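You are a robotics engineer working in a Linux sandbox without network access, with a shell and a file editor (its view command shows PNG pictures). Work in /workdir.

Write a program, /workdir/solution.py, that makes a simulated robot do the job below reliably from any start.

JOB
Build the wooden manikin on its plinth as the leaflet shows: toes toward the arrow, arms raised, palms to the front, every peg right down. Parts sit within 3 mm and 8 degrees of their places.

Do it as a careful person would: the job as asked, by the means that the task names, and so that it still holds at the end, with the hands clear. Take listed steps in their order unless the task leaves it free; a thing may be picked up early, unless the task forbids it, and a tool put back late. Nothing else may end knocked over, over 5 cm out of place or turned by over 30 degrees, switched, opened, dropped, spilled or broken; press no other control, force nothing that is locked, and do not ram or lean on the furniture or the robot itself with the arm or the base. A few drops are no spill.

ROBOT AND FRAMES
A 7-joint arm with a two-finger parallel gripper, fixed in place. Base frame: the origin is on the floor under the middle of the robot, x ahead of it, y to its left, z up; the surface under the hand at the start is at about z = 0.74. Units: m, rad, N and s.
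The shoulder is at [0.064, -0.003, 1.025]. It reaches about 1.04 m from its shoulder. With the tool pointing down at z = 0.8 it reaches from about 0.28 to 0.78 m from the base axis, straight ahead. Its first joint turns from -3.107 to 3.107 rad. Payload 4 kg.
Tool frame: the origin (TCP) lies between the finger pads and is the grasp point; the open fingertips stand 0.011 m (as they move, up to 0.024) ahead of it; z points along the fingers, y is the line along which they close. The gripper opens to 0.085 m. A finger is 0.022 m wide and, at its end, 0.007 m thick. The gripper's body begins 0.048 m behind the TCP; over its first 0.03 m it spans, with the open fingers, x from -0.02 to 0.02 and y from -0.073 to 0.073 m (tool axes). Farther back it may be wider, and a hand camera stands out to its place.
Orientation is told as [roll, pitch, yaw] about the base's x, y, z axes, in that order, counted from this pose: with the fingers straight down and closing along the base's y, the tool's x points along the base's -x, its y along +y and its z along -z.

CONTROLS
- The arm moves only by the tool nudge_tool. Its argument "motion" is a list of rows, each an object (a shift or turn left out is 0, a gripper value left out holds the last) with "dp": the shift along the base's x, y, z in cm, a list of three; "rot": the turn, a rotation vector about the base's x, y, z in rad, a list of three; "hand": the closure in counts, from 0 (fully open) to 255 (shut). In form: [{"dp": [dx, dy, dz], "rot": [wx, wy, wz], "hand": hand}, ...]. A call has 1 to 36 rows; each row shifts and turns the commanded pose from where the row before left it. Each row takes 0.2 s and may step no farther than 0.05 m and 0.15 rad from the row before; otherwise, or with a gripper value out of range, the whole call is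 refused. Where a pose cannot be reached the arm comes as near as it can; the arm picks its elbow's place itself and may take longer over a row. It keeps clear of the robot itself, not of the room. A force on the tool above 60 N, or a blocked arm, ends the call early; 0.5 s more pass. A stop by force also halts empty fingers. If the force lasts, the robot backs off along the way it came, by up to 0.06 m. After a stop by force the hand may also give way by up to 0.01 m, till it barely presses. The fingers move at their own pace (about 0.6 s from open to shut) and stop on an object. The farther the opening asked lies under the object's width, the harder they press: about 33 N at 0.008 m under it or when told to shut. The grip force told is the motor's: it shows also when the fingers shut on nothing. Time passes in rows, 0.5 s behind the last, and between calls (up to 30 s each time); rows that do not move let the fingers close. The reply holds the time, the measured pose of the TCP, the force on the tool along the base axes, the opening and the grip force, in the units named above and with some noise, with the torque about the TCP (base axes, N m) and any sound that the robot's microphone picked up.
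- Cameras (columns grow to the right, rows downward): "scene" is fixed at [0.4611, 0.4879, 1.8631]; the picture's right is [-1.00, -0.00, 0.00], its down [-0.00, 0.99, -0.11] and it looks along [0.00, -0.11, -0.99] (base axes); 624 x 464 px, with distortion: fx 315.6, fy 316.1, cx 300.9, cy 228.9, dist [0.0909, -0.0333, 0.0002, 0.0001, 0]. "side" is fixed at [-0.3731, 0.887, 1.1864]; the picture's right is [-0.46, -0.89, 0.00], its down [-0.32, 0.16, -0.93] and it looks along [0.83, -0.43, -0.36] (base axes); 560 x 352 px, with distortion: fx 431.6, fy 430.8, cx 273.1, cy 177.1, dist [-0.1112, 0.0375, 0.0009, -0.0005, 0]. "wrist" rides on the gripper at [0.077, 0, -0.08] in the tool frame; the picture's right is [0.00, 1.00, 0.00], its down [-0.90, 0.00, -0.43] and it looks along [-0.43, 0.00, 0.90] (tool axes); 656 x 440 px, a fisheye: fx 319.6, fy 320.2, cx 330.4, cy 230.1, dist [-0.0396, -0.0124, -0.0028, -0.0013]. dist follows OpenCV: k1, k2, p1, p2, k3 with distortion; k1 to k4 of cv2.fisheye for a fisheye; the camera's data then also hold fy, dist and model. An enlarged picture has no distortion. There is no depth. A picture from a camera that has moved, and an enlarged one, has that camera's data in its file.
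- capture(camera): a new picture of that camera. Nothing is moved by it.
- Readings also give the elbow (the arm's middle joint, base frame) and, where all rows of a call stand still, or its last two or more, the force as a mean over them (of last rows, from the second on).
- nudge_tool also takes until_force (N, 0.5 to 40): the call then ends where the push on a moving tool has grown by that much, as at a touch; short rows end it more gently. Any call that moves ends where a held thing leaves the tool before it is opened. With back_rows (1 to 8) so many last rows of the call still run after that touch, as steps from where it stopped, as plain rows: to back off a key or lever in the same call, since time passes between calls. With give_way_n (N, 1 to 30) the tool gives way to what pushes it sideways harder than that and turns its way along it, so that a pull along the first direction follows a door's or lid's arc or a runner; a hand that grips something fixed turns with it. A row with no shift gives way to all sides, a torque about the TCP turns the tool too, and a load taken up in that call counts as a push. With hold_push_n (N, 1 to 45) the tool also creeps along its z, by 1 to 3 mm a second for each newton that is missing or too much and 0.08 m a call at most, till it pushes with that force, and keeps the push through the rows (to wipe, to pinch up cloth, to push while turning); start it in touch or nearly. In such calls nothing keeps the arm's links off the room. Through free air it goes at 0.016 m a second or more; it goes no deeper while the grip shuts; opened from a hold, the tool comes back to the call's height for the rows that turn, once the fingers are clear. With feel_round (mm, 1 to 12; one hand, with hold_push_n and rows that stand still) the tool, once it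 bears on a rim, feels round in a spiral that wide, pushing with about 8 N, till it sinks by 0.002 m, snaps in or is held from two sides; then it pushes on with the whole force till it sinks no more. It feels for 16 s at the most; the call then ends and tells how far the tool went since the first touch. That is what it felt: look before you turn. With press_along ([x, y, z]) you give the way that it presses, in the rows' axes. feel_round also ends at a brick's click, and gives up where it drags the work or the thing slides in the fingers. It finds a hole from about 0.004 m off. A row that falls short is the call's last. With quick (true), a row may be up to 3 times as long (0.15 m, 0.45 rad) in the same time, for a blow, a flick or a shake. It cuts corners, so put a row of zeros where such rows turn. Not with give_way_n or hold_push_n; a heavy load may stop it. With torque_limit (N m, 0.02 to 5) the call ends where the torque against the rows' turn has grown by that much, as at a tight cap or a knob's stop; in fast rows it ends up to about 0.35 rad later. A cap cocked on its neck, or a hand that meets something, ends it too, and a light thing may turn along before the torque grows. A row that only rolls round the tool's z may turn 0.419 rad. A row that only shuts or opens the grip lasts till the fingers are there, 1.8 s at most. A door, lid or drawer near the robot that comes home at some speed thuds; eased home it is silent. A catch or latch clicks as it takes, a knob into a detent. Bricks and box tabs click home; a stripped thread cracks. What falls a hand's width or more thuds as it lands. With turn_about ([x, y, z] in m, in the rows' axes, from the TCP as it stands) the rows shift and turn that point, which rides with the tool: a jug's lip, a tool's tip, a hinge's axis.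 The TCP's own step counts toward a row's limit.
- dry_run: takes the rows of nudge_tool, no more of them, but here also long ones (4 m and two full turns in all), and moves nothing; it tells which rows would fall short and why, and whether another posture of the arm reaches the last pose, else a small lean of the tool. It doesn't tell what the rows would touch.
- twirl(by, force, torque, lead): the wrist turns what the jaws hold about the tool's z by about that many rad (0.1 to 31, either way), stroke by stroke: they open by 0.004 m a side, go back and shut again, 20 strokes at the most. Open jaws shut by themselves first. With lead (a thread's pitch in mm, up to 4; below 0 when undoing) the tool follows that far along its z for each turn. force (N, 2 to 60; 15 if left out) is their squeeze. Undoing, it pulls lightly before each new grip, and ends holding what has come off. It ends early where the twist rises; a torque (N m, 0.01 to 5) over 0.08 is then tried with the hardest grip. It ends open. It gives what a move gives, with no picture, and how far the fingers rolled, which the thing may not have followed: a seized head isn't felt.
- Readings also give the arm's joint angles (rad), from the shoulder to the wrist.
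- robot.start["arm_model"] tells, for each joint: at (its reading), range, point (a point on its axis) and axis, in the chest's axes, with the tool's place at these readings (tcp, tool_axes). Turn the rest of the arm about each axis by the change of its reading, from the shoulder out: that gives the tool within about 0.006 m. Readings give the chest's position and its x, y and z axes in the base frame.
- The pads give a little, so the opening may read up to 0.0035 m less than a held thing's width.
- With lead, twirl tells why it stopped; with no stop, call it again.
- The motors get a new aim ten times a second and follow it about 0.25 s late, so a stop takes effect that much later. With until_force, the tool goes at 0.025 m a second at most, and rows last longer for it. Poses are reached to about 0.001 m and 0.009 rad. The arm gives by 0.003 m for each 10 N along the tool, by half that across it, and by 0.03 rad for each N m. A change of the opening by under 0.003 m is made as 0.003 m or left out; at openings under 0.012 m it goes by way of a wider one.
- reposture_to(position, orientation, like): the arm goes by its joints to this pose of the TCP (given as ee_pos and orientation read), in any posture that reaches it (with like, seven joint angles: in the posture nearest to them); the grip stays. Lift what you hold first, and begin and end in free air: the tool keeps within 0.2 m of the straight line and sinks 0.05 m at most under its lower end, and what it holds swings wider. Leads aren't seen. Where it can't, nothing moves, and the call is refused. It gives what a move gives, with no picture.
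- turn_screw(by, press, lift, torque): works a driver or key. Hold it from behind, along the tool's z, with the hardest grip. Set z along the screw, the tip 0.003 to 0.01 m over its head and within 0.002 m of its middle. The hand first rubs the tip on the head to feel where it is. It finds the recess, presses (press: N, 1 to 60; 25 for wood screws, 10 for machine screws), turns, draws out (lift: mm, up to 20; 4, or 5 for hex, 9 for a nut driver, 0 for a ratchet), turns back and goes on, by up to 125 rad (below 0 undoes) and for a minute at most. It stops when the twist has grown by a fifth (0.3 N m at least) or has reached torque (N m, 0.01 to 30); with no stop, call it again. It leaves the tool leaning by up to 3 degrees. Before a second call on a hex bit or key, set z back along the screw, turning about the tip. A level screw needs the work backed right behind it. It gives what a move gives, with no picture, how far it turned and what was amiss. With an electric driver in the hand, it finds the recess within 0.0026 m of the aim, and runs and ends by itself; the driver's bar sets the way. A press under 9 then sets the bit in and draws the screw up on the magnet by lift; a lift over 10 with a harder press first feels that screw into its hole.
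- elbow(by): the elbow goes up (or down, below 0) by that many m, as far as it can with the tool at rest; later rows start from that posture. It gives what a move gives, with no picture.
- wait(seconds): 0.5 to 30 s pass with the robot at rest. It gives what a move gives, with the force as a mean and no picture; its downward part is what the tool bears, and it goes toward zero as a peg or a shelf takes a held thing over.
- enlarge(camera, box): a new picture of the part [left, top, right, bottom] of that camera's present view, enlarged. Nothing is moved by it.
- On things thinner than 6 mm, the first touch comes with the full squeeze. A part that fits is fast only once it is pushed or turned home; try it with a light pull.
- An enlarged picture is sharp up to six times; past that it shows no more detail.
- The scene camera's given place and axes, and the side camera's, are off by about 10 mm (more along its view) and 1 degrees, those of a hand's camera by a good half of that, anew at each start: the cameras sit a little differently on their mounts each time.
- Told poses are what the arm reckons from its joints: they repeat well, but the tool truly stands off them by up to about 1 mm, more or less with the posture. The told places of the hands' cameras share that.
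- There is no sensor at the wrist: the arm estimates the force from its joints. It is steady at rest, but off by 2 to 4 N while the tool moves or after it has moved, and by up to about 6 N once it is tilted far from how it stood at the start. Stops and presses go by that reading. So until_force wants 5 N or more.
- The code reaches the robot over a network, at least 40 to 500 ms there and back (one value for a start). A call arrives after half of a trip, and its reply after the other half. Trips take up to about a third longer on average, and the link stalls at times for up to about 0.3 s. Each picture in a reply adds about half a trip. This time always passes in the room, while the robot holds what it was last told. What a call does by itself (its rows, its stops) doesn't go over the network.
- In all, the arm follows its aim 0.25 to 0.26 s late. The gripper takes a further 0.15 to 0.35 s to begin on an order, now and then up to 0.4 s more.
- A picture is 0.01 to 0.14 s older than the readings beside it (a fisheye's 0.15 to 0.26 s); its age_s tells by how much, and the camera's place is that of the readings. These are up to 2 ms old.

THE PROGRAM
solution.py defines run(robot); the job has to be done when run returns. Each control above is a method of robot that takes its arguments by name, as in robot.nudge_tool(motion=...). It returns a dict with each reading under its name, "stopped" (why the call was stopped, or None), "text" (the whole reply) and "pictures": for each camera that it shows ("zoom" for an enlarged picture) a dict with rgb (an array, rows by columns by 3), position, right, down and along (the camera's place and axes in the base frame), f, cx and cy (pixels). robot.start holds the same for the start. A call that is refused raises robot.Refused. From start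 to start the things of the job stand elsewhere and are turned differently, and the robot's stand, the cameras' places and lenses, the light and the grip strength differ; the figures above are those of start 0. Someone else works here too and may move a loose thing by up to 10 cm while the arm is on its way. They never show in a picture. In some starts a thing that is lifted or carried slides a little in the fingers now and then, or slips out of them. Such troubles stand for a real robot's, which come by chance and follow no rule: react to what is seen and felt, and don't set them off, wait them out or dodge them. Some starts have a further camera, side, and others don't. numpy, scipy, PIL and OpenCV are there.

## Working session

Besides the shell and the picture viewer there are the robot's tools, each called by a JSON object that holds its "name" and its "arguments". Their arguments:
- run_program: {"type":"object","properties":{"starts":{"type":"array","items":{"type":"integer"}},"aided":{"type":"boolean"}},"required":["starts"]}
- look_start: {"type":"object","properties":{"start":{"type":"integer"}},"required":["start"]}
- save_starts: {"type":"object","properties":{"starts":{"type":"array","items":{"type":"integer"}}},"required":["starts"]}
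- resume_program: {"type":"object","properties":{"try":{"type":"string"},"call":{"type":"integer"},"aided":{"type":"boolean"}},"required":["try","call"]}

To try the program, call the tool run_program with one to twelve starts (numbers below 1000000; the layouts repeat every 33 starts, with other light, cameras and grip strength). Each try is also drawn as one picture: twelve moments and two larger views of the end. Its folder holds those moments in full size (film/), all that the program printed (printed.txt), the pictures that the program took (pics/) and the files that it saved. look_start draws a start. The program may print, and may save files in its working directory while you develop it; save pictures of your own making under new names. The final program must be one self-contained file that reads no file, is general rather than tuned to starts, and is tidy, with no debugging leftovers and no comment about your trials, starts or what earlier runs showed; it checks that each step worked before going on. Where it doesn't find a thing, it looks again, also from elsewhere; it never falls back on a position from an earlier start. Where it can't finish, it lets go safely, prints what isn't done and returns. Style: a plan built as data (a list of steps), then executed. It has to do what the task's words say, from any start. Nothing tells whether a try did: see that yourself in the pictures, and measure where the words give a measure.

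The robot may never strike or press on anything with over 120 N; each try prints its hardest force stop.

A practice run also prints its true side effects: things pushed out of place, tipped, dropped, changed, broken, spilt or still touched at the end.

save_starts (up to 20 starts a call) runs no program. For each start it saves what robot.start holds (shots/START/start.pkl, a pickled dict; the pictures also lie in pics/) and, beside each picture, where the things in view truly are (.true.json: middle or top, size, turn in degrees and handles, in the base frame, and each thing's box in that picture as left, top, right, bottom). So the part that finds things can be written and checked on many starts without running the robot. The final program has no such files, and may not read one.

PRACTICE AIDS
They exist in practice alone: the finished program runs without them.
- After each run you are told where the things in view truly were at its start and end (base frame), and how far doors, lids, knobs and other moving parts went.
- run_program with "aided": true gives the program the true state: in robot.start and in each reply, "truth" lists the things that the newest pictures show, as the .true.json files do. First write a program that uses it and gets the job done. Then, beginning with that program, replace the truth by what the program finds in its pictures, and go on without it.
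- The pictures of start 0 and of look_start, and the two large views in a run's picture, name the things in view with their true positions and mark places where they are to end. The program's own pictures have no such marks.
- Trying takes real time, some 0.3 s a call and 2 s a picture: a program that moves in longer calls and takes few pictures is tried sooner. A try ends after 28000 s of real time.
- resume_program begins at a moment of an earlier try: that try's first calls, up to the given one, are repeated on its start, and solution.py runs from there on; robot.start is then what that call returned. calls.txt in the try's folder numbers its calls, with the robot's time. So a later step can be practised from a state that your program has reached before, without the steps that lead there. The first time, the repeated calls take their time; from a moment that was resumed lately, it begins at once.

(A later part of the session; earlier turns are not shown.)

```bash
cd /workdir; cat dev/src/50_job.py
```

```text
# ---------------------------------------------------------------- the job

@dataclass(frozen=True)
class Step:
    name: str
    kind: Kind
    sockets: tuple        # (the name of a part, the number of its socket) for each peg
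    turn: float = 0.0     # about the vertical, from the plinth


# The leaflet's order; it leaves free which side of a pair comes first.
PLAN = [
    Step('right foot', FOOT, (('plinth', 0),)),
    Step('left foot', FOOT, (('plinth', 1),)),
    Step('right shin', SHIN, (('right foot', 0),)),
    Step('left shin', SHIN, (('left foot', 0),)),
    Step('right thigh', THIGH, (('right shin', 0),)),
    Step('left thigh', THIGH, (('left shin', 0),)),
    Step('hips', HIPS, (('right thigh', 0), ('left thigh', 0))),
    Step('chest', CHEST, (('hips', 0),)),
    Step('head', HEAD, (('chest', 0),)),
    Step('right upper arm', UPPER_ARM, (('chest', 1),), np.pi),
    Step('left upper arm', UPPER_ARM, (('chest', 2),)),
    Step('right forearm', FOREARM, (('right upper arm', 0),)),
    Step('left forearm', FOREARM, (('left upper arm', 0),)),
    Step('right hand', HAND, (('right forearm', 0),)),
    Step('left hand', HAND, (('left forearm', 0),)),
]

# Where a peg tries for its socket: mm away from the camera, and sideways.
SEARCH = [(0, 0), (0, 0), (1.5, 0), (-1.5, 0), (0, 1.5), (0, -1.5)]
# How a peg that sticks in the mouth is eased in: a step aside (mm along x and y), then a push (N).
PUSHES = [((0, 0), 6), ((0, 0), 12), ((0, 0), 18), ((1, 0), 15), ((-2, 0), 15), ((1, 1), 15), ((0, -2), 15)]
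CLEAR = PEG + 3 * MM      # how high over its place a part is lined up
SEATED = 1.0 * MM         # a part that stands no higher than this is right down
PATIENCE = 15             # tries in a row without a step forward
TIME_LIMIT = 5400         # seconds


class Hand:
    """Takes, holds and puts down parts."""

    def __init__(self, eyes, finder):
        self.eyes, self.finder, self.arm, self.room = eyes, finder, eyes.arm, eyes.room

    def look_again(self, part):
        """Corrects a loose part's pose by a close picture."""
        views, others = [self.eyes.close_up(part.middle, 2.6 * part.kind.radius)], self.room.things(part)
        seen = fit(part, views, others, NEAR, slack((2, 2, 3), (2, 2, 0.5)))
        share = support(seen, views, others)
        log('   at pick', (seen.middle - part.middle) * 1e3, difference(seen.pose, part.pose)[0] / DEG, '%.2f' % share)  # dev
        if share < 0.5:
            keep('gone', (part, views))  # dev
            self.room.lose(part)
            raise Trouble(f'no {part.kind.name} at the place last seen')
        part.pose = seen.pose

    def take(self, part, move):
        arm, tip = self.arm, Z * fingertip(move.width)
        arm.open_to(move.width + OPEN_BY)
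        arm.travel(backed_off(part.pose @ move.grip))
        self.look_again(part)
        tool = part.pose @ move.grip
        arm.settle(backed_off(tool), tip)
        touched = arm.straight(tool, 0.005, until_force=7)
        blocked = touched and np.linalg.norm(difference(tool, arm.tool)[1]) > 2 * MM
        if not blocked:
            if not touched:
                arm.settle(tool, tip)
            log('   open %.1f' % (arm.opening * 1e3 - move.width * 1e3), (apply(arm.tool, tip) - apply(tool, tip)) * 1e3)  # dev
            arm.open_to(0.0)
        log('   closed %.1f for %.1f' % (arm.opening * 1e3, move.width * 1e3), arm.force, arm.reply['grasp_force'])  # dev
        if blocked or abs(arm.opening - move.width + 0.5 * MM) > 3.5 * MM:
            self.room.lose(part)
            arm.open_to(max(arm.opening, move.width) + OPEN_BY)
            arm.straight(backed_off(arm.tool), 0.01)
            raise Trouble(f'the fingers did not close on the {part.kind.name}')
        self.room.loose.remove(part)
        held = inverse(arm.tool) @ part.pose
        arm.held = Part(part.kind, shifted(held, -Y * apply(held @ move.grip, tip)[1]))
        arm.nudge([row(Z * 0.003)] * 5 + [row(Z * 0.01)] * 3)

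    def shove(self, part):
        """Pushes a part that cannot be taken to where there is more room."""
        arm, stroke = self.arm, Planner(self.room).stroke(part)
        if not stroke:
            self.room.lose(part)
            raise Trouble(f'the fingers cannot get at the {part.kind.name}')
        start, end, shift = stroke
        log('== shove', part.kind.name, shift * 1e3, 'tilt %.0f' % (np.arccos(-start[2, 2]) / DEG))  # dev
        arm.open_to(0.0)
        arm.travel(backed_off(start))
        self.look_again(part)
        if not arm.straight(start, 0.005, until_force=7):
            arm.straight(end, 0.003, until_force=9)
            part.pose = shifted(part.pose, shift)
        self.room.lose(part)
        arm.straight(backed_off(arm.tool), 0.01)

    def picture(self, rested=False):
        return self.eyes.close_up(self.arm.load.middle, 2.3 * self.arm.held.kind.radius + 0.012, rested)

    def seek(self, views):
        """Where the held part is seen: as it was thought to lie, close to that, and wherever it may have slid to.

        Each of the three comes with its merit; the farther it would have swung, the less that is.
        It may also have rolled or come to lean, and an oval part that was held by its edges may lie flat by now.
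        """
        tool, before, others = self.arm.tool, self.arm.load, self.room.things()
        pads = apply(tool, Z * (fingertip(self.arm.opening) - 0.01))
        across = np.cross(tool[:3, 1], before.pose[:3, :3] @ unit(before.kind.spindle[1]))

        def rated(part, usual):
            swing = np.linalg.norm(difference(part.pose, usual)[0])
            return support(part, views, others) + 0.15 * socket_support(part, views, others) - 0.25 * swing, part

        def fitted(swing, shift, reaches, turns, shifts, roll=0, lean=0):
            rolled = before.pose @ before.kind.rolled(roll * DEG)
            start = Part(before.kind, moved(rolled, np.r_[(tool[:3, 1] * swing + across * lean) * DEG, shift], pads))
            stiffness, pivot = slack(turns, shifts, tool[:3, :3]), apply(inverse(before.pose), pads)
            return rated(fit(start, views, others, reaches, stiffness, pivot, sockets=True), rolled)

        found = [fitted(0, 0 * Z, NEAR[1:], (2, 3, 3), 0.5)]
        found += [fitted(swing, 0 * Z, NEAR, (2.5, 8, 4), (4, 0.6, 4)) for swing in (0, -6, 6, -13, 13, -21, 21)]
        if max(merit for merit, _ in found) < 0.8:
            found += [fitted(swing, 0 * Z, NEAR, 8, (4, 0.6, 4), lean=lean)
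                      for swing in (0, -6, 6) for lean in (-12, -6, 6, 12)]
            found += [fitted(swing, 0 * Z, NEAR, 8, (4, 0.6, 4), roll)
                      for swing in (0, -10, 10) for roll in (-35, -22, -11, 11, 22, 35) if before.kind.ways < 4]
        if max(merit for merit, _ in found) < 0.62:
            edgewise = before.kind.ways == 2 and abs(before.pose[:3, 0] @ tool[:3, 1]) > 0.7
            found += [fitted(swing, shift, WIDE[1:], (5, 15, 6), (8, 1, 8), roll) for swing in np.arange(-5, 6) * 11
                      for shift in (0 * Z, -0.008 * Z, 0.008 * tool[:3, 2]) for roll in ((0, 90) if edgewise else (0,))]
        for m, p in (rated(before, before.pose), found[0], max(found, key=lambda f: f[0])): log('      seek', (apply(p.pose, apply(inverse(before.pose), pads)) - pads) @ tool[:3, :3] * 1e3, difference(p.pose, before.pose)[0] @ tool[:3, :3] / DEG, '%.2f' % m)  # dev
        return rated(before, before.pose), found[0], max(found, key=lambda f: f[0])

    def measure(self, views):
        """Finds how the part lies in the fingers; tells whether it was seen well."""
        views = [view.carried_to(self.arm.tool) for view in views]
        _, close, best = self.seek(views)
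        merit, part = best if best[0] > close[0] + 0.06 else close
        if merit < 0.65 or merit > close[0]: keep('held', (part, views, self.arm.load))  # dev
        if merit > 0.4:
            turned_part, lead = squared(part, views, self.room.things(), 6 * DEG)
            self.arm.held = Part(part.kind, inverse(self.arm.tool) @ (turned_part if lead > 1 else part).pose)
        return merit > 0.4

    def has_slid(self, view, earlier=None):
        """Tells whether the part has clearly slid in the fingers, and if so notes how it lies now.

        A pose that suits an earlier picture too is so much the less a sign of that.
        """
        (unmoved, before), _, (merit, part) = self.seek([view])
        if earlier:
            views, others = [earlier.carried_to(self.arm.tool)], self.room.things()
            merit -= max(support(part, views, others) - support(before, views, others), 0)
        slide = np.linalg.norm(np.cross(part.skin - before.skin, unit(part.skin - view.eye)), axis=1).max()
        log('   slid? %.1f mm, %.2f -> %.2f' % (slide * 1e3, unmoved, merit))  # dev
        if slide < 1 * MM or merit < max(unmoved + 0.16, 0.5):
            return False
        self.arm.held = Part(part.kind, inverse(self.arm.tool) @ part.pose)
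        return True

    def let_go(self):
        """Opens the fingers and draws them back; gives the part."""
        arm, part = self.arm, self.arm.load
        arm.held = None
        arm.open_to(arm.opening + OPEN_BY)
        arm.straight(backed_off(arm.tool), 0.005)
        return part

    def put_down(self, rest=None):
        """Sets the held part on the table, at a site if it can, and looks how it lies."""
        arm = self.arm
        for _ in range(2):
            self.measure([self.picture()])
            if not rest or rest.cost_as_held(arm.held, arm.opening) == np.inf:
                rest = Planner(self.room).rest_for(arm.held, arm.opening, arm.tool[:3, 3])
            tool = rest.pose @ inverse(arm.held.pose)
            arm.travel(raised(tool))
        if not arm.straight(raised(tool, 0.005), 0.005, until_force=6):
            arm.settle(raised(tool, 0.005), arm.held.middle)
            arm.slide(-Z * 0.007, 0.001, until_force=5)
        part = self.let_go()
        self.room.lose(part)
        self.finder.examine(part.middle)


class Builder:
    """Works through the plan."""

    def __init__(self, robot):
        self.room = Room(Linkage(robot.start))
        self.arm = Arm(robot, self.room)
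        _CLOCK[0] = self.arm  # dev
        self.eyes = Eyes(robot, self.arm)
        self.finder = Finder(self.eyes, [step.kind for step in PLAN])
        self.hand = Hand(self.eyes, self.finder)
        self.under_way = None           # the step whose part is being carried
        self.aim = None                 # the pose that it is carried to

    # ------------------------------------------------------------ the figure

    def parents(self, step):
        return [self.room.plinth if name == 'plinth' else self.room.built[name] for name, _ in step.sockets]

    def mouths(self, step):
        return np.array([apply(part.pose, part.kind.sockets[k])
                         for part, (_, k) in zip(self.parents(step), step.sockets)])

    def goal(self, step):
        """Where a step's part belongs, by where the parts under it are."""
        mouths = self.mouths(step)
        yaw = heading(mouths[1] - mouths[0]) if len(mouths) > 1 else heading(self.room.plinth.pose[:3, 0]) + step.turn
        return flat_pose(*mouths.mean(0), yaw)

    def measure_parents(self, step, views):
        """Corrects the poses of the parts under a step; tells whether they were seen well."""
        for part in self.parents(step):
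            others = self.room.things(part)
            stiffness = slack((0.2, 0.2, 1) if part.kind is PLINTH else (0.7, 0.7, 1.5), (1.5, 1.5, 0.3))
            found = [fit(part, views, others, NEAR, stiffness, sockets=part.kind is PLINTH)]
            if presence(found[0], views, others) < 0.55:
                found += [fit(Part(part.kind, shifted(part.pose, shift)), views, others, NEAR[2:], stiffness)
                          for shift in plane_grid((0, 0), 5 * MM, 2.5 * MM, 0).reshape(-1, 3)]
            share, seen = max(((presence(p, views, others), p) for p in found), key=lambda f: f[0])
            log('   socket', part.kind.name, (seen.middle - part.middle) * 1e3, difference(seen.pose, part.pose)[0] / DEG, '%.2f' % share)  # dev
            if share < 0.3:
                keep('socket', (part, views))  # dev
                return False
            part.pose = seen.pose
        return True

    def inspect(self, step):
        """Measures how a built part sits; gives how far it stands above its place."""
        part, views = self.room.built[step.name], []
        for enough in (0.5, 0.45, 0.37):
            views += self.eyes.look_around(part.middle - Z * 0.01, 0.13, 2, views, best_slant=0.9, distances=(0.22,))
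            self.measure_parents(step, views)
            goal, others = self.goal(step), self.room.things(part)
            found = [fit(Part(part.kind, raised(goal, height * MM)), views, others, NEAR,
                         slack((2 + height, 2 + height, 3), (0.7, 0.7, 3)), 0 * Z) for height in (0, 3, 6, 9)]
            share, seen = max(((presence(p, views, others), p) for p in found), key=lambda f: f[0])
            shift = (seen.pose - goal)[:3, 3]
            log('   SITS', step.name, shift * 1e3, difference(seen.pose, goal)[0] / DEG, '%.2f' % share)  # dev
            keep('sits', (step.name, seen, views))  # dev
            if share > enough and np.linalg.norm(shift[:2]) < 2.5 * MM:
                part.pose = seen.pose
                return shift[2]
            if share < 0.15:
                break
        if not self.finder.follow_plinth():
            self.room.lose(part, lodged(part, views, others))
        raise Trouble(f'the {step.name} did not end up in place')

    def press(self, part, proud, force):
        """Presses a part down with the shut fingertips."""
        self.arm.open_to(0.0)
        tool = Planner(self.room).pressing_pose(part)
        self.arm.travel(raised(tool, 0.025))
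        self.arm.settle(raised(tool, 0.005), Z * fingertip(0.0))
        self.arm.slide(-Z * (proud + 0.01), 0.001, until_force=force)
        log('   pressed', (self.arm.tool - tool)[:3, 3] * 1e3, self.arm.force)  # dev
        self.arm.slide(Z * (proud + 0.03), 0.005)

    def make_sure(self, step):
        """Sees to it that a built part is right down."""
        for force in (9, 13, 18):
            proud = self.inspect(step)
            if proud < SEATED:
                return
            self.press(self.room.built[step.name], proud, force)
        if self.inspect(step) > 2 * SEATED:
            self.room.loose.append(self.room.built.pop(step.name))
            raise Trouble(f'the {step.name} did not go right down')

    def review(self):
        """Checks the plinth, and the topmost parts, which show that those under them are in place too."""
        self.finder.follow_plinth()
        for step in reversed(PLAN):
            bearing = {name for other in PLAN if other.name in self.room.built for name, _ in other.sockets}
            if step.name in self.room.built and step.name not in bearing:
                self.make_sure(step)

    # ------------------------------------------------------------ pegs into sockets

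    def tool_for(self, step):
        """The best pose of the tool that has the held part in its place."""
        held = self.arm.held
        sites = Planner(self.room).goal_sites(step.kind, self.goal(step))
        costs = [site.cost_as_held(held, self.arm.opening) + np.linalg.norm(difference(site.pose, self.aim)[0]) * 2
                 for site in sites]
        if min(costs) == np.inf:
            raise Trouble(f'the {step.name} cannot be set in with this grip')
        self.aim = sites[np.argmin(costs)].pose
        return self.aim @ inverse(held.pose)

    def spying_poses(self, step):
        """Two poses above the goal from which the camera sees past the held part to the sockets."""
        arm, shape, cloud = self.arm, self.arm.shape(), self.room.cloud(self.mouths(step).mean(0))
        tool, eye = self.tool_for(step), self.eyes.mount[:3, 3]
        rim = np.vstack([mouth + turned([(-4 * MM, 9 * MM)])[::2] for mouth in self.mouths(step)])
        solids = gripper(arm.opening)[1][:7] + [planes @ inverse(arm.held.pose) for planes in arm.held.kind.faces]
        shifts, merits = [], []
        for shift in itertools.product(*[np.arange(-2, 3) * 0.015] * 2, (0.028, 0.045)):
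            T = shifted(tool, shift)
            if arm.linkage.solve(T)[1][0] > 0 and self.room.gap(T, shape, cloud) > 4 * MM:
                hidden = np.any([crosses(planes, eye, apply(inverse(T), rim)) for planes in solids], 0)
                shifts.append(shift)
                merits.append(-hidden.mean() - 3 * np.linalg.norm(shift))
        if not shifts:
            raise Trouble(f'there is no room above the place of the {step.name}')
        shifts, sight = np.array(shifts), unit(rim.mean(0) - apply(tool, eye))
        last = shifts[np.argmax(merits)]
        first = shifts[np.argmax(merits + 8 * np.minimum(np.linalg.norm(np.cross(shifts - last, sight), axis=1), 0.05))]
        return shifted(tool, first), shifted(tool, last)

    def take_aim(self, step):
        """Measures the held part and its sockets from right above them, and brings its peg close to them."""
        sockets, held = [], []
        for tool in self.spying_poses(step):
            self.arm.travel(tool)
            if step.kind is FOOT:
                sockets.append(self.eyes.close_up(self.room.plinth.middle, 0.19))
            else:
                sockets.append(self.eyes.close_up(self.mouths(step).mean(0) - Z * 0.012, 0.1))
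            held.append(self.hand.picture(True))
        keep('aim', (step.name, self.parents(step), sockets, held, self.arm.load, self.room.things()))  # dev
        if not self.hand.measure(held) and not self.hand.measure(held[1:]):
            raise Trouble(f'the {step.name} cannot be seen well in the fingers')
        for view in sockets:
            view.hiding = [Part(step.kind, view.tool @ self.arm.held.pose)]
        if not self.measure_parents(step, sockets):
            raise Trouble(f'the place of the {step.name} is not seen where it was')
        self.arm.travel(raised(self.tool_for(step), 0.024))
        self.arm.straight(raised(self.tool_for(step), CLEAR), 0.005, until_force=6)

    def line_up(self, step, height, offset):
        """Brings the held part upright to a height over its place, and so far beside it; gives a last picture of it."""
        for _ in range(5):
            view, tool = self.hand.picture(), self.tool_for(step)
            away = unit((self.aim[:3, 3] - view.eye) * (1, 1, 0))
            tool = shifted(tool, Z * height + (offset[0] * away + offset[1] * np.cross(Z, away)) * MM)
            if not self.arm.trim(tool, apply(self.arm.held.pose, -Z * PEG)):
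                tip = apply(self.arm.held.pose, -Z * PEG); log('   lined up', _, (apply(self.arm.tool, tip) - apply(tool, tip)) * 1e3, difference(self.arm.tool, tool)[0] / DEG)  # dev
                keep('over', (step.name, self.room.things(), view, self.arm.load))  # dev
                return view
        log('   not lined up')  # dev
        return self.hand.picture()

    def miss(self, step):
        """How far the held part is from its place."""
        return self.arm.load.pose[:3, 3] - self.goal(step)[:3, 3]

    def push_home(self, step, earlier):
        """Pushes the lined-up part down, and tells whether its peg went in.

        A peg that has entered is not drawn back, as the part under it would come along.
        """
        for aside, force in PUSHES:
            base = self.arm.force  # dev
            self.arm.slide(np.r_[aside, 0] * MM)
            self.arm.slide(-Z * (self.miss(step)[2] + 2.5 * MM), 0.001, until_force=force)
            log('   down to %.1f' % (self.miss(step)[2] * 1e3), self.arm.force - base)  # dev
            view = self.hand.picture()
            self.hand.has_slid(view, earlier)
            keep('down', (step.name, self.room.things(), view, self.arm.load))  # dev
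            miss = self.miss(step)
            log('   miss', miss * 1e3)  # dev
            askew = self.arm.load.pose[2, 2] < np.cos(9 * DEG)
            if askew or np.linalg.norm(miss[:2]) > 3.5 * MM or miss[2] > PEG + 0.3 * MM:
                return False
            if miss[2] < (2 if force < 15 else 5) * MM:
                return True
        return miss[2] < 8 * MM

    def insert(self, step):
        """Brings the held part over its sockets, pushes it home and lets go."""
        measured = None
        for k, offset in enumerate(SEARCH):
            if k == 1 or self.arm.held is not measured:
                self.take_aim(step)
                if self.hand.has_slid(self.line_up(step, CLEAR, offset)):
                    self.arm.slide(Z * 0.01, 0.005)
                    self.take_aim(step)
                measured = self.arm.held
            if self.push_home(step, self.line_up(step, CLEAR, offset)):
                self.under_way, self.room.built[step.name] = None, Part(step.kind, self.goal(step))
                self.hand.let_go()
                return
            self.arm.slide(Z * (CLEAR - self.miss(step)[2]), 0.002)
        raise Trouble(f'the {step.name} did not find the socket')

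    # ------------------------------------------------------------ the course of the work

    def pending(self):
        return [step for step in PLAN if step.name not in self.room.built]

    def choose(self, steps, parts):
        """Which of some like steps to take first, with which part and move, so that the other one stays easy too."""
        options = [(np.inf, steps[0], parts[0], None)]
        for step, part in itertools.product(steps, parts):
            move = Planner(self.room).next_move(part, self.goal(step))
            if move:
                planner = Planner(self.room.after(step.name, part, self.goal(step)))
                later = [planner.next_move(other, self.goal(last))
                         for last, other in itertools.product(steps, parts) if last is not step and other is not part]
                options.append((move.cost + sum(m.cost if m else 20 for m in later), step, part, move))
        return min(options, key=lambda option: option[0])[1:]

    def advance(self):
        """Builds the next part in, or brings it to where it can be taken better."""
        steps = [step for step in self.pending() if step.kind is self.pending()[0].kind]
        if all(part.kind is not steps[0].kind for part in (*self.room.loose, *self.room.lost)):
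            self.finder.find_again(steps[0].kind, self.room.plinth.middle)
        while self.room.lost:
            lost = self.room.lost.pop()
            self.finder.find_again(lost.kind, lost.middle)
        parts = [part for part in self.room.loose if part.kind is steps[0].kind]
        if not parts:
            return self.look_in_place(steps)
        step, part, move = self.choose(steps, parts)
        if not move:
            return self.hand.shove(part)
        log('==', step.name, 'cost %.2f' % move.cost, 'final' if move.target.final else 'rest %.0f' % (np.arccos(move.target.pose[2, 2]) / DEG), 'w %.1f' % (move.width * 1e3), 'tilts %.0f %.0f' % tuple(np.arccos(-(T @ move.grip)[2, 2]) / DEG for T in (part.pose, move.target.pose)), 'tcp', move.grip[:3, 3] * 1e3)  # dev
        self.hand.take(part, move)
        if move.target.final:
            self.under_way, self.aim = step, move.target.pose
            self.insert(step)
            return self.make_sure(step)
        return self.hand.put_down(move.target)

    def look_in_place(self, steps):
        """A part that is nowhere on the table may be in its place after all."""
        for step in steps:
            self.room.built[step.name] = Part(step.kind, self.goal(step))
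            with suppress(Trouble):
                return self.make_sure(step)
            self.room.built.pop(step.name, None)
        raise Trouble(f'the {steps[0].name} cannot be found')

    def recover(self):
        """After trouble: frees the hand, and checks the figure. A part that slipped over its place may be in it."""
        step, self.under_way = self.under_way, None
        self.arm.slide(Z * 0.025, 0.005, until_force=8)
        if self.arm.held:
            self.hand.put_down()
        elif step and np.linalg.norm(self.room.lost[-1].middle - self.goal(step)[:3, 3]) < 0.075:
            self.room.built[step.name] = Part(step.kind, self.goal(step))
        self.review()

    def build(self):
        self.arm.slide(Z * max(0.0, 1.07 - self.arm.tool[2, 3]))
        self.finder.explore()
        keep('room', dict(table=self.room.table, edges=self.room.edges, leaflet=self.room.leaflet, trays=self.room.trays, plinth=self.room.plinth, loose=self.room.loose, errors=self.arm.errors))  # dev
        log('explored; missing', [k.name for k in self.finder.missing()], 'surveys', self.finder.surveys, self.arm.errors * 1e3)  # dev
        best, tries, troubled = 0, 0, False
        while tries < PATIENCE:
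            try:
                if troubled:
                    self.recover()
                elif not self.pending():
                    self.review()
                troubled = False
                if not self.pending():
                    return
                self.advance()
            except SETBACKS as trouble:
                print('Trouble:', trouble)
                log('TROUBLE', trouble)  # dev
                troubled = True
            best, tries = (len(self.room.built), 0) if len(self.room.built) > best else (best, tries + 1)
        raise Trouble('there were too many tries in vain')

    def withdraw(self):
        """Lets go of what is held, and takes the hand well away from the figure."""
        if self.arm.held:
            self.hand.put_down()
        if self.room.plinth:
            side = heading(self.room.plinth.middle)
            self.arm.travel(hanging(turn(Z * (side - np.copysign(0.7, side))) @ (0.5, 0, 1.1)))


def run(robot):
    _LOG[0] = _LOG[0] or open('log.txt', 'w')  # dev
    builder, left = Builder(robot), []
    phases = ((builder.build, TIME_LIMIT, 'the last check'), (builder.withdraw, np.inf, 'drawing back'))
    for phase, deadline, name in phases:
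        try:
            builder.arm.deadline = deadline
            phase()
        except (*SETBACKS, TimeUp, robot.Refused) as trouble:
            print('Given up:', trouble)
            left.append(name)
    left = [step.name for step in builder.pending()] + left
    print('Not done: ' + ', '.join(left) if left else 'The manikin is built.')
    log('END', left, 'cpu %.0f' % _time.process_time())  # dev
```

View /workdir/runs/031_start306/film.png

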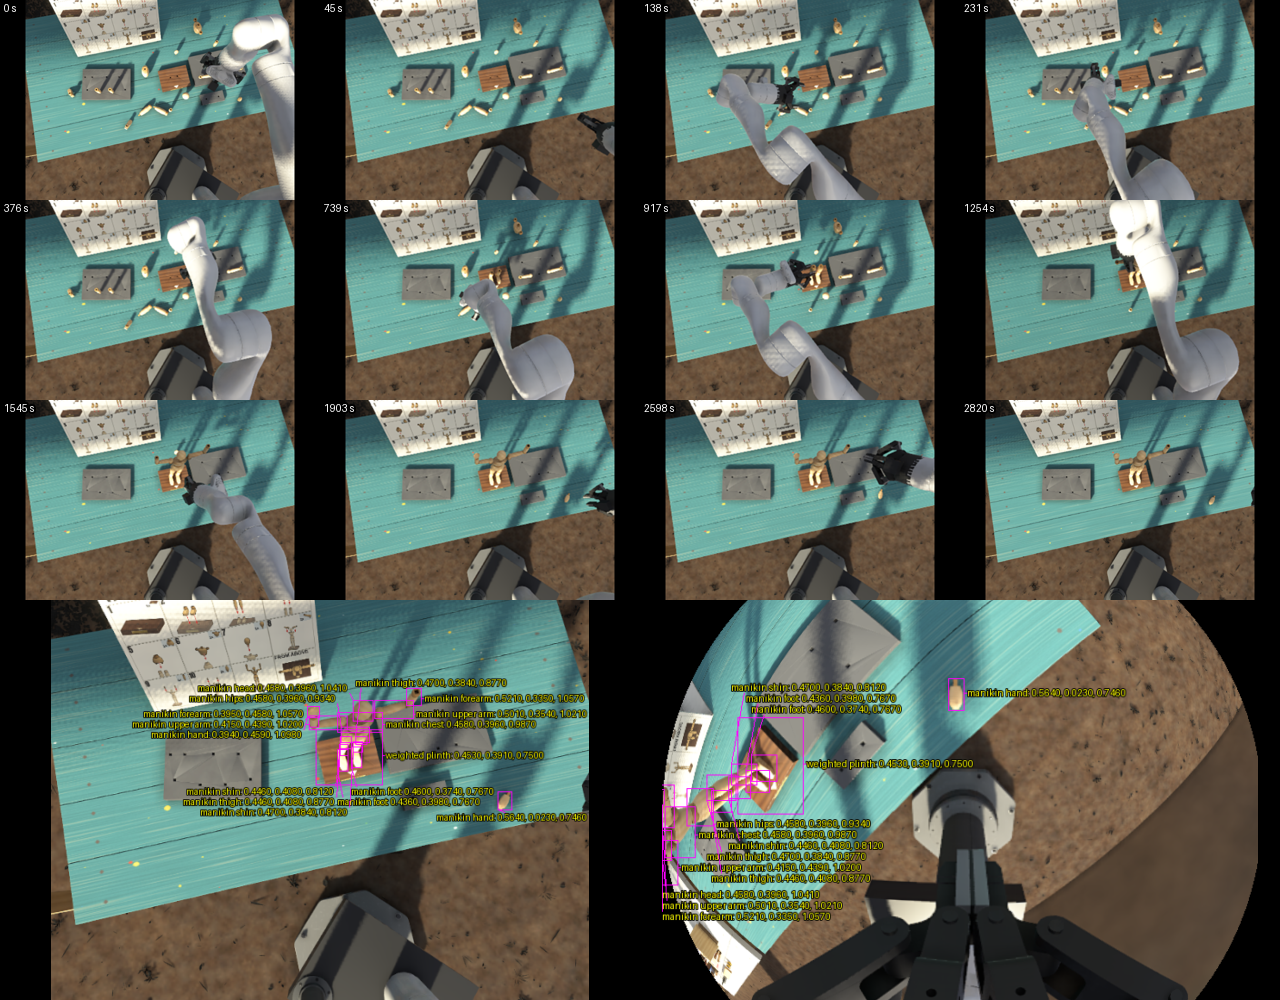

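```bash
cd /workdir; cat dev/src/10_models.py; sed -n 1000,1012p runs/031_start306/calls.txt | cut -c1-400
```

```text
# ---------------------------------------------------------------- the parts
# A part's origin is the root of its peg, z runs up the figure and the figure faces -y.

TABLE = 0.74
TRAY_HEIGHT = 17.5 * MM
PLINTH_HEIGHT = 20 * MM
PEG = 10.5 * MM
LEAFLET = np.array([(x, y, z) for y in (-0.22, 0.22) for x, z in ((-0.008, 0), (0.15, 0.25), (0.24, 0.25), (0.24, 0))])
MOUTH, BORE, CHAMFER = 3.75 * MM, 2.95 * MM, 0.8 * MM


def turned(rings, squash=1.0):
    """A turned piece from (height, radius) pairs; squash flattens it from front to back."""
    a = np.arange(32) * np.pi / 16
    return np.vstack([np.c_[r * np.cos(a), r * squash * np.sin(a), np.full(32, z)] for z, r in rings])


def ball(x, z, radius, top):
    a = np.linspace(-1.5, np.arcsin((top - z) / radius), 13)
    return turned(zip(z + radius * np.sin(a), radius * np.cos(a))) + X * x


def peg(x=0):
    return np.vstack([box_corners((x - 3, -3, -10.1), (x + 3, 3, 0)),
                      box_corners((x - 2.6, -2.6, -10.5), (x + 2.6, 2.6, -10.1))])


def shoe(sections, bevel=1.8):
    """A bevelled block from (y, half width at the sole, half width at the top, height) sections."""
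    points = []
    for i, (y, sole, top, height) in enumerate(sections):
        inward = -1 if i == 0 else 1 if i == len(sections) - 1 else 0
        for width, z, up in ((sole, 0, 1), (top, height, -1)):
            for a, b, c in bevel * np.array([(0, 1, 1), (1, 1, 0), (1, 0, 1), (.3, 1, .3), (.42, .42, .42)]):
                points += [(side * (width - a), y + inward * b, z + up * c) for side in (-1, 1)]
    return np.array(points)


def steady_ups(pieces):
    """The directions that can point up when a body of convex pieces rests on a flat top."""
    hulls = [ConvexHull(piece) for piece in pieces]
    weight = np.average([skin(piece, 3 * MM).mean(0) for piece in pieces], 0, [hull.volume for hull in hulls])
    hull = ConvexHull(np.vstack(pieces))
    spokes, normals = hull.points[hull.simplices] - weight, hull.equations[:, :3]
    sides = np.einsum('ijk,ik->ij', np.cross(spokes, np.roll(spokes, 1, 1)), normals)
    return -normals[(sides > -1e-9).all(1) | (sides < 1e-9).all(1)]


@dataclass(eq=False)
class Kind:
    name: str
    pieces: list      # convex pieces
    sockets: list     # the middle of each socket's mouth
    ways: int         # in how many turns about z it looks the same
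    rests: list       # directions that point up when it lies or stands on a flat top
    grips: list       # (point, closing line, cost)
    spindle: tuple = ((0, 0, 0), Z)     # the point and line about which it may roll in the fingers

    def __post_init__(self):
        self.pieces = [np.asarray(piece, float) * MM for piece in self.pieces]
        self.sockets = [np.array(socket, float) * MM for socket in self.sockets]
        self.grips = [(np.array(point) * MM, unit(line), cost) for point, line, cost in self.grips]
        self.corners = np.vstack(self.pieces)
        self.middle = (self.corners.min(0) + self.corners.max(0)) / 2
        self.skin = np.vstack([skin(piece, 2.5 * MM) for piece in self.pieces])
        self.sparse_skin = thinned(self.skin, 7 * MM)
        self.faces = [faces(piece) for piece in self.pieces]
        self.radius = np.linalg.norm(self.corners - self.middle, axis=1).max()
        self.turns = [flat_pose(0, 0, 0, 2 * np.pi * k / self.ways) for k in range(self.ways)]
        self.steady = steady_ups(self.pieces)
        self.lies = [self.steady[np.argmax(self.steady @ up)] for up in self.rests]
        self.rests = thinned(np.array([T[:3, :3] @ up for up in self.lies for T in self.turns]), 0.3)

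    def rolled(self, angle):
        return moved(np.eye(4), np.r_[unit(self.spindle[1]) * angle, 0, 0, 0], np.array(self.spindle[0]) * MM)

    def resting(self, up, yaw, x=0.0, y=0.0):
        """Its pose on the table with a direction of its own pointing up, and its middle over a place."""
        R = turn(Z * yaw) @ tipped_up(up)
        return pose(R, (*((x, y) - (R @ self.middle)[:2]), TABLE - (self.corners @ R[2]).min()))


def all_round(point, cost, axis=Z):
    """Grips across a round piece, closing from any side."""
    return [(point, turn(unit(axis) * a) @ Y, cost) for a in np.arange(12) * np.pi / 12]


END_TO_END = ((0, 0, 10), Z, 1.0)

TRAYS = [Kind(name, [box_corners((-x / 2, -y / 2, -TRAY_HEIGHT / MM), (x / 2, y / 2, 0))], [], 2, [Z], [])
         for name, x, y in (('long tray', 250, 150), ('short tray', 230, 150), ('small tray', 110, 50))]
PLINTH = Kind('plinth', [box_corners((-70, -52.5, -20), (70, 52.5, 0))],
              [(-17, 7.5, 0), (17, 7.5, 0)], 1, [Z], [])
ARROW = np.array([(-12, -38, 0), (12, -38, 0), (0, -50, 0)]) * MM
FOOT = Kind('foot',
            [shoe([(11, 7, 6.7, 14.3), (-8.1, 8.2, 7.8, 14.4), (-28.1, 10.2, 9.7, 8.7), (-40.2, 6.5, 6.2, 5.8)]),
             ball(0, 21.2, 8, 26), peg()],
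            [(0, 0, 26)], 1, [(0, .28, .96), X, -X, (0, -.83, .56), -Y],
            [((0, -2, 8), X, 0), ((0, -27, 4.5), X, 0.6), ((0, 0, 3.5), Y, 0.8), END_TO_END,
             ((0, -18, 6), (0, -.14, 1), 0.8), ((0, -27, 4.5), (0, -.13, 1), 0.8), *all_round((0, 0, 21.2), 0.6)])
SHIN = Kind('shin', [turned([(0, 6.25), (16, 8.45), (37.8, 9.05), (53, 7.2)]), ball(0, 58.7, 9.05, 64), peg()],
            [(0, 0, 64)], 4, [Z, X], [*all_round((0, 0, 37.8), 0), *all_round((0, 0, 58.7), 0.8), END_TO_END])
THIGH = Kind('thigh', [turned([(0, 7.85), (16.4, 11.05), (39.1, 12.2), (54.5, 9.8)]), ball(0, 59.7, 10.5, 66), peg()],
             [(0, 0, 66)], 4, [Z, X], [*all_round((0, 0, 39.1), 0), *all_round((0, 0, 59.7), 0.8), END_TO_END])
HIPS = Kind('hips',
            [turned([(0, 26.1), (6.4, 29.4), (19.7, 27.5), (23.8, 26.1), (36.5, 19.1)], .62),
             ball(0, 39, 15, 48), peg(-17), peg(17)],
            [(0, 0, 48)], 2, [Z, Y], [((0, 0, 8), Y, 0), ((0, 0, 8), X, 0.5), *all_round((0, 0, 39), 0.9)])
CHEST = Kind('chest',
             [turned([(0, 16), (8, 21), (27.4, 27.3), (36.5, 28.3), (41.4, 27), (46.6, 20.1)], .64),
              ball(0, 53.3, 8, 58), ball(-35, 43.6, 9, 49), ball(35, 43.6, 9, 49), peg()],
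             [(0, 0, 58), (-35, 0, 49), (35, 0, 49)], 2, [Z, (0, 1, .21)],
             [((0, 0, 35), Y, 0), ((0, 0, 31), X, 0.6), END_TO_END, *all_round((0, 0, 53.3), 1.1)])
HEAD = Kind('head',
            [turned([(5.6, 5.9), (14.3, 12.2), (17.4, 13.8), (29.7, 16.5), (34.1, 16.7), (42.2, 13.9),
                     (45.4, 12.05), (48.1, 8.75), (50.6, 2.5)]), turned([(0, 6.2), (6.6, 6.2)]), peg()],
            [], 4, [Z, (1, 0, .25)], [*all_round((0, 0, 32.5), 0), END_TO_END])
UPPER_ARM = Kind('upper arm',
                 [turned([(0, 7.25), (13, 8.2), (29.2, 7.15), (41.2, 5.85)]) @ turn(Y * 75.5 * DEG).T + (5.55, 0, 9.55),
                  turned([(0, 6.8), (5.9, 9.1), (9.5, 9), (14.4, 7.75), (17.9, 3.35), (18.3, .5)]),
                  ball(52, 23.7, 8, 28.5), peg()],
                 [(52, 0, 28.5)], 1,
                 [(-.45, 0, .89),
                  *((x, side * y, z) for x, y, z in ((-.13, .93, .34), Y, (.2, .6, -.8)) for side in (1, -1))],
                 [((0, 0, 7.5), Y, 0), ((0, 0, 8), (52, 0, 15.7), 1.0), ((0, 0, 8), Z, 1.2),
                  *all_round((19, 0, 13), 0.3, (4, 0, 1)), *all_round((52, 0, 23.7), 1.5)],
                 ((19, 0, 13), (4, 0, 1)))
FOREARM = Kind('forearm', [turned([(0, 6.45), (10.6, 7.7), (24.6, 7.55), (34.5, 6.1)]), ball(0, 41.5, 7.5, 46), peg()],
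               [(0, 0, 46)], 4, [Z, X], [*all_round((0, 0, 24.6), 0), *all_round((0, 0, 41.5), 0.8), END_TO_END])
HAND = Kind('hand', [turned([(0, 7.5), (12.1, 10.8), (24.6, 10.05), (28.2, 9.1), (36, 4.05)], .55), peg()],
            [], 2, [Z, Y],
            [((0, 0, 19), Y, 0), ((0, 0, 17), X, 1.2), END_TO_END,
             *(((0, 0, 17), (1, y, 0), 1.4) for y in (-.15, .15))])
KINDS = (FOOT, SHIN, THIGH, HIPS, CHEST, HEAD, UPPER_ARM, FOREARM, HAND)  # dev


@dataclass(eq=False)
class Part:
    kind: Kind
    pose: np.ndarray

    @property
    def middle(self):
        return apply(self.pose, self.kind.middle)

    @property
    def pieces(self):
        return [apply(self.pose, piece) for piece in self.kind.pieces]

    @property
    def skin(self):
        return apply(self.pose, self.kind.skin)


# ---------------------------------------------------------------- the gripper, in the tool's frame

FULL_OPENING = 0.085
PAD_LENGTH, PAD_WIDTH = 37.5 * MM, 22 * MM  # dev


def fingertip(opening):
    """How far the fingertips stand ahead of the TCP."""
    return np.sqrt(0.0575 ** 2 - (opening / 2 - 0.0055) ** 2) - 0.033


@lru_cache(maxsize=None)
def gripper_shape(opening_mm):
    w, tip = opening_mm / 2, fingertip(opening_mm * MM) / MM
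    swing = np.arcsin((42.5 - 5.5) / 57.5) - np.arcsin((w - 5.5) / 57.5) - 0.13
    hinge = np.array([30.6 + 31.8 * np.cos(swing), -83 + 31.8 * np.sin(swing)])
    outlines = [(11, [(w, tip), (w + 7.5, tip), (w + 14.5, tip - 25), (w + 14.5, tip - 38), (w, tip - 38)]),
                (13.5, [(w + 2, tip - 37), (w + 16, tip - 33), (w + 32, tip - 47), (w + 2, tip - 50)]),
                (20, [(w + 2, tip - 40), (w + 32, tip - 47), hinge + (7, 0), (37, -95), (7, -80)])]
    pieces = [np.array([(x, side * y, z) for x in (-half, half) for y, z in outline])
              for half, outline in outlines for side in (-1, 1)]
    pieces += [box_corners((-31, -25, -95), (31, 25, -60)),
               turned([(-85, 39), (-140, 39), (-155, 46), (-310, 46)])[::4] * (1.05, 1.05, 1),
               box_corners((-58, -18, -114), (0, 18, -74)),
               box_corners((0, -45, -165), (73, 45, -135)),
               np.vstack([box_corners((64, -14, -108), (100, 14, -83)), box_corners((30, -8, -125), (40, 8, -100))])]
    pieces = [piece * MM for piece in pieces]
    return pieces, [faces(piece) for piece in pieces]


def gripper(opening):
    """The convex pieces of the fingers, the body and the camera, and their faces."""
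    return gripper_shape(round(opening / MM * 2) / 2)


class Shape:
    """The gripper and what it holds, as convex pieces that each keep a margin around them."""

    MARGINS = np.array([0, 0, 1, 1, 3, 3, 3, 8, 8, 8, 8]) * MM

    def __init__(self, opening, held=None):
        pieces, planes = gripper(opening)
        margins = list(self.MARGINS)
        if held:
            box = apply(held.pose, box_corners(held.kind.corners.min(0), held.kind.corners.max(0)))
            pieces, planes, margins = pieces + [box], planes + [faces(box)], margins + [0]
        self.planes = np.vstack([p - (0, 0, 0, margin) for p, margin in zip(planes, margins)])
        self.starts = np.cumsum([0] + [len(p) for p in planes[:-1]])
        self.corners = np.vstack(pieces)
        self.margins = np.repeat(margins, [len(piece) for piece in pieces])
        self.low, self.high = self.corners.min(0) - 0.04, self.corners.max(0) + 0.04

    def lowest(self, tools):
        """The height of its lowest point at some tool poses."""
        return (tools[..., 2, :3] @ self.corners.T - self.margins).min(-1) + tools[..., 2, 3]

    def gap(self, points):
        """Its distance from some points in the tool's frame, up to 0.04 m."""
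        points = points[((points > self.low) & (points < self.high)).all(1)]
        sides = self.planes[:, :3] @ points.T + self.planes[:, 3:]
        return np.maximum.reduceat(sides, self.starts).min(initial=0.04)
1000 1700.0 s wait
1001 1700.1 s enlarge
1002 1701.1 s nudge_tool
1003 1702.2 s wait
1004 1702.3 s enlarge
1005 1705.5 s wait
1006 1705.6 s enlarge
1007 1709.6 s nudge_tool
1008 1710.7 s wait
1009 1710.8 s enlarge
1010 1713.8 s nudge_tool
1011 1716.7 s nudge_tool
1012 1718.8 s nudge_tool
```

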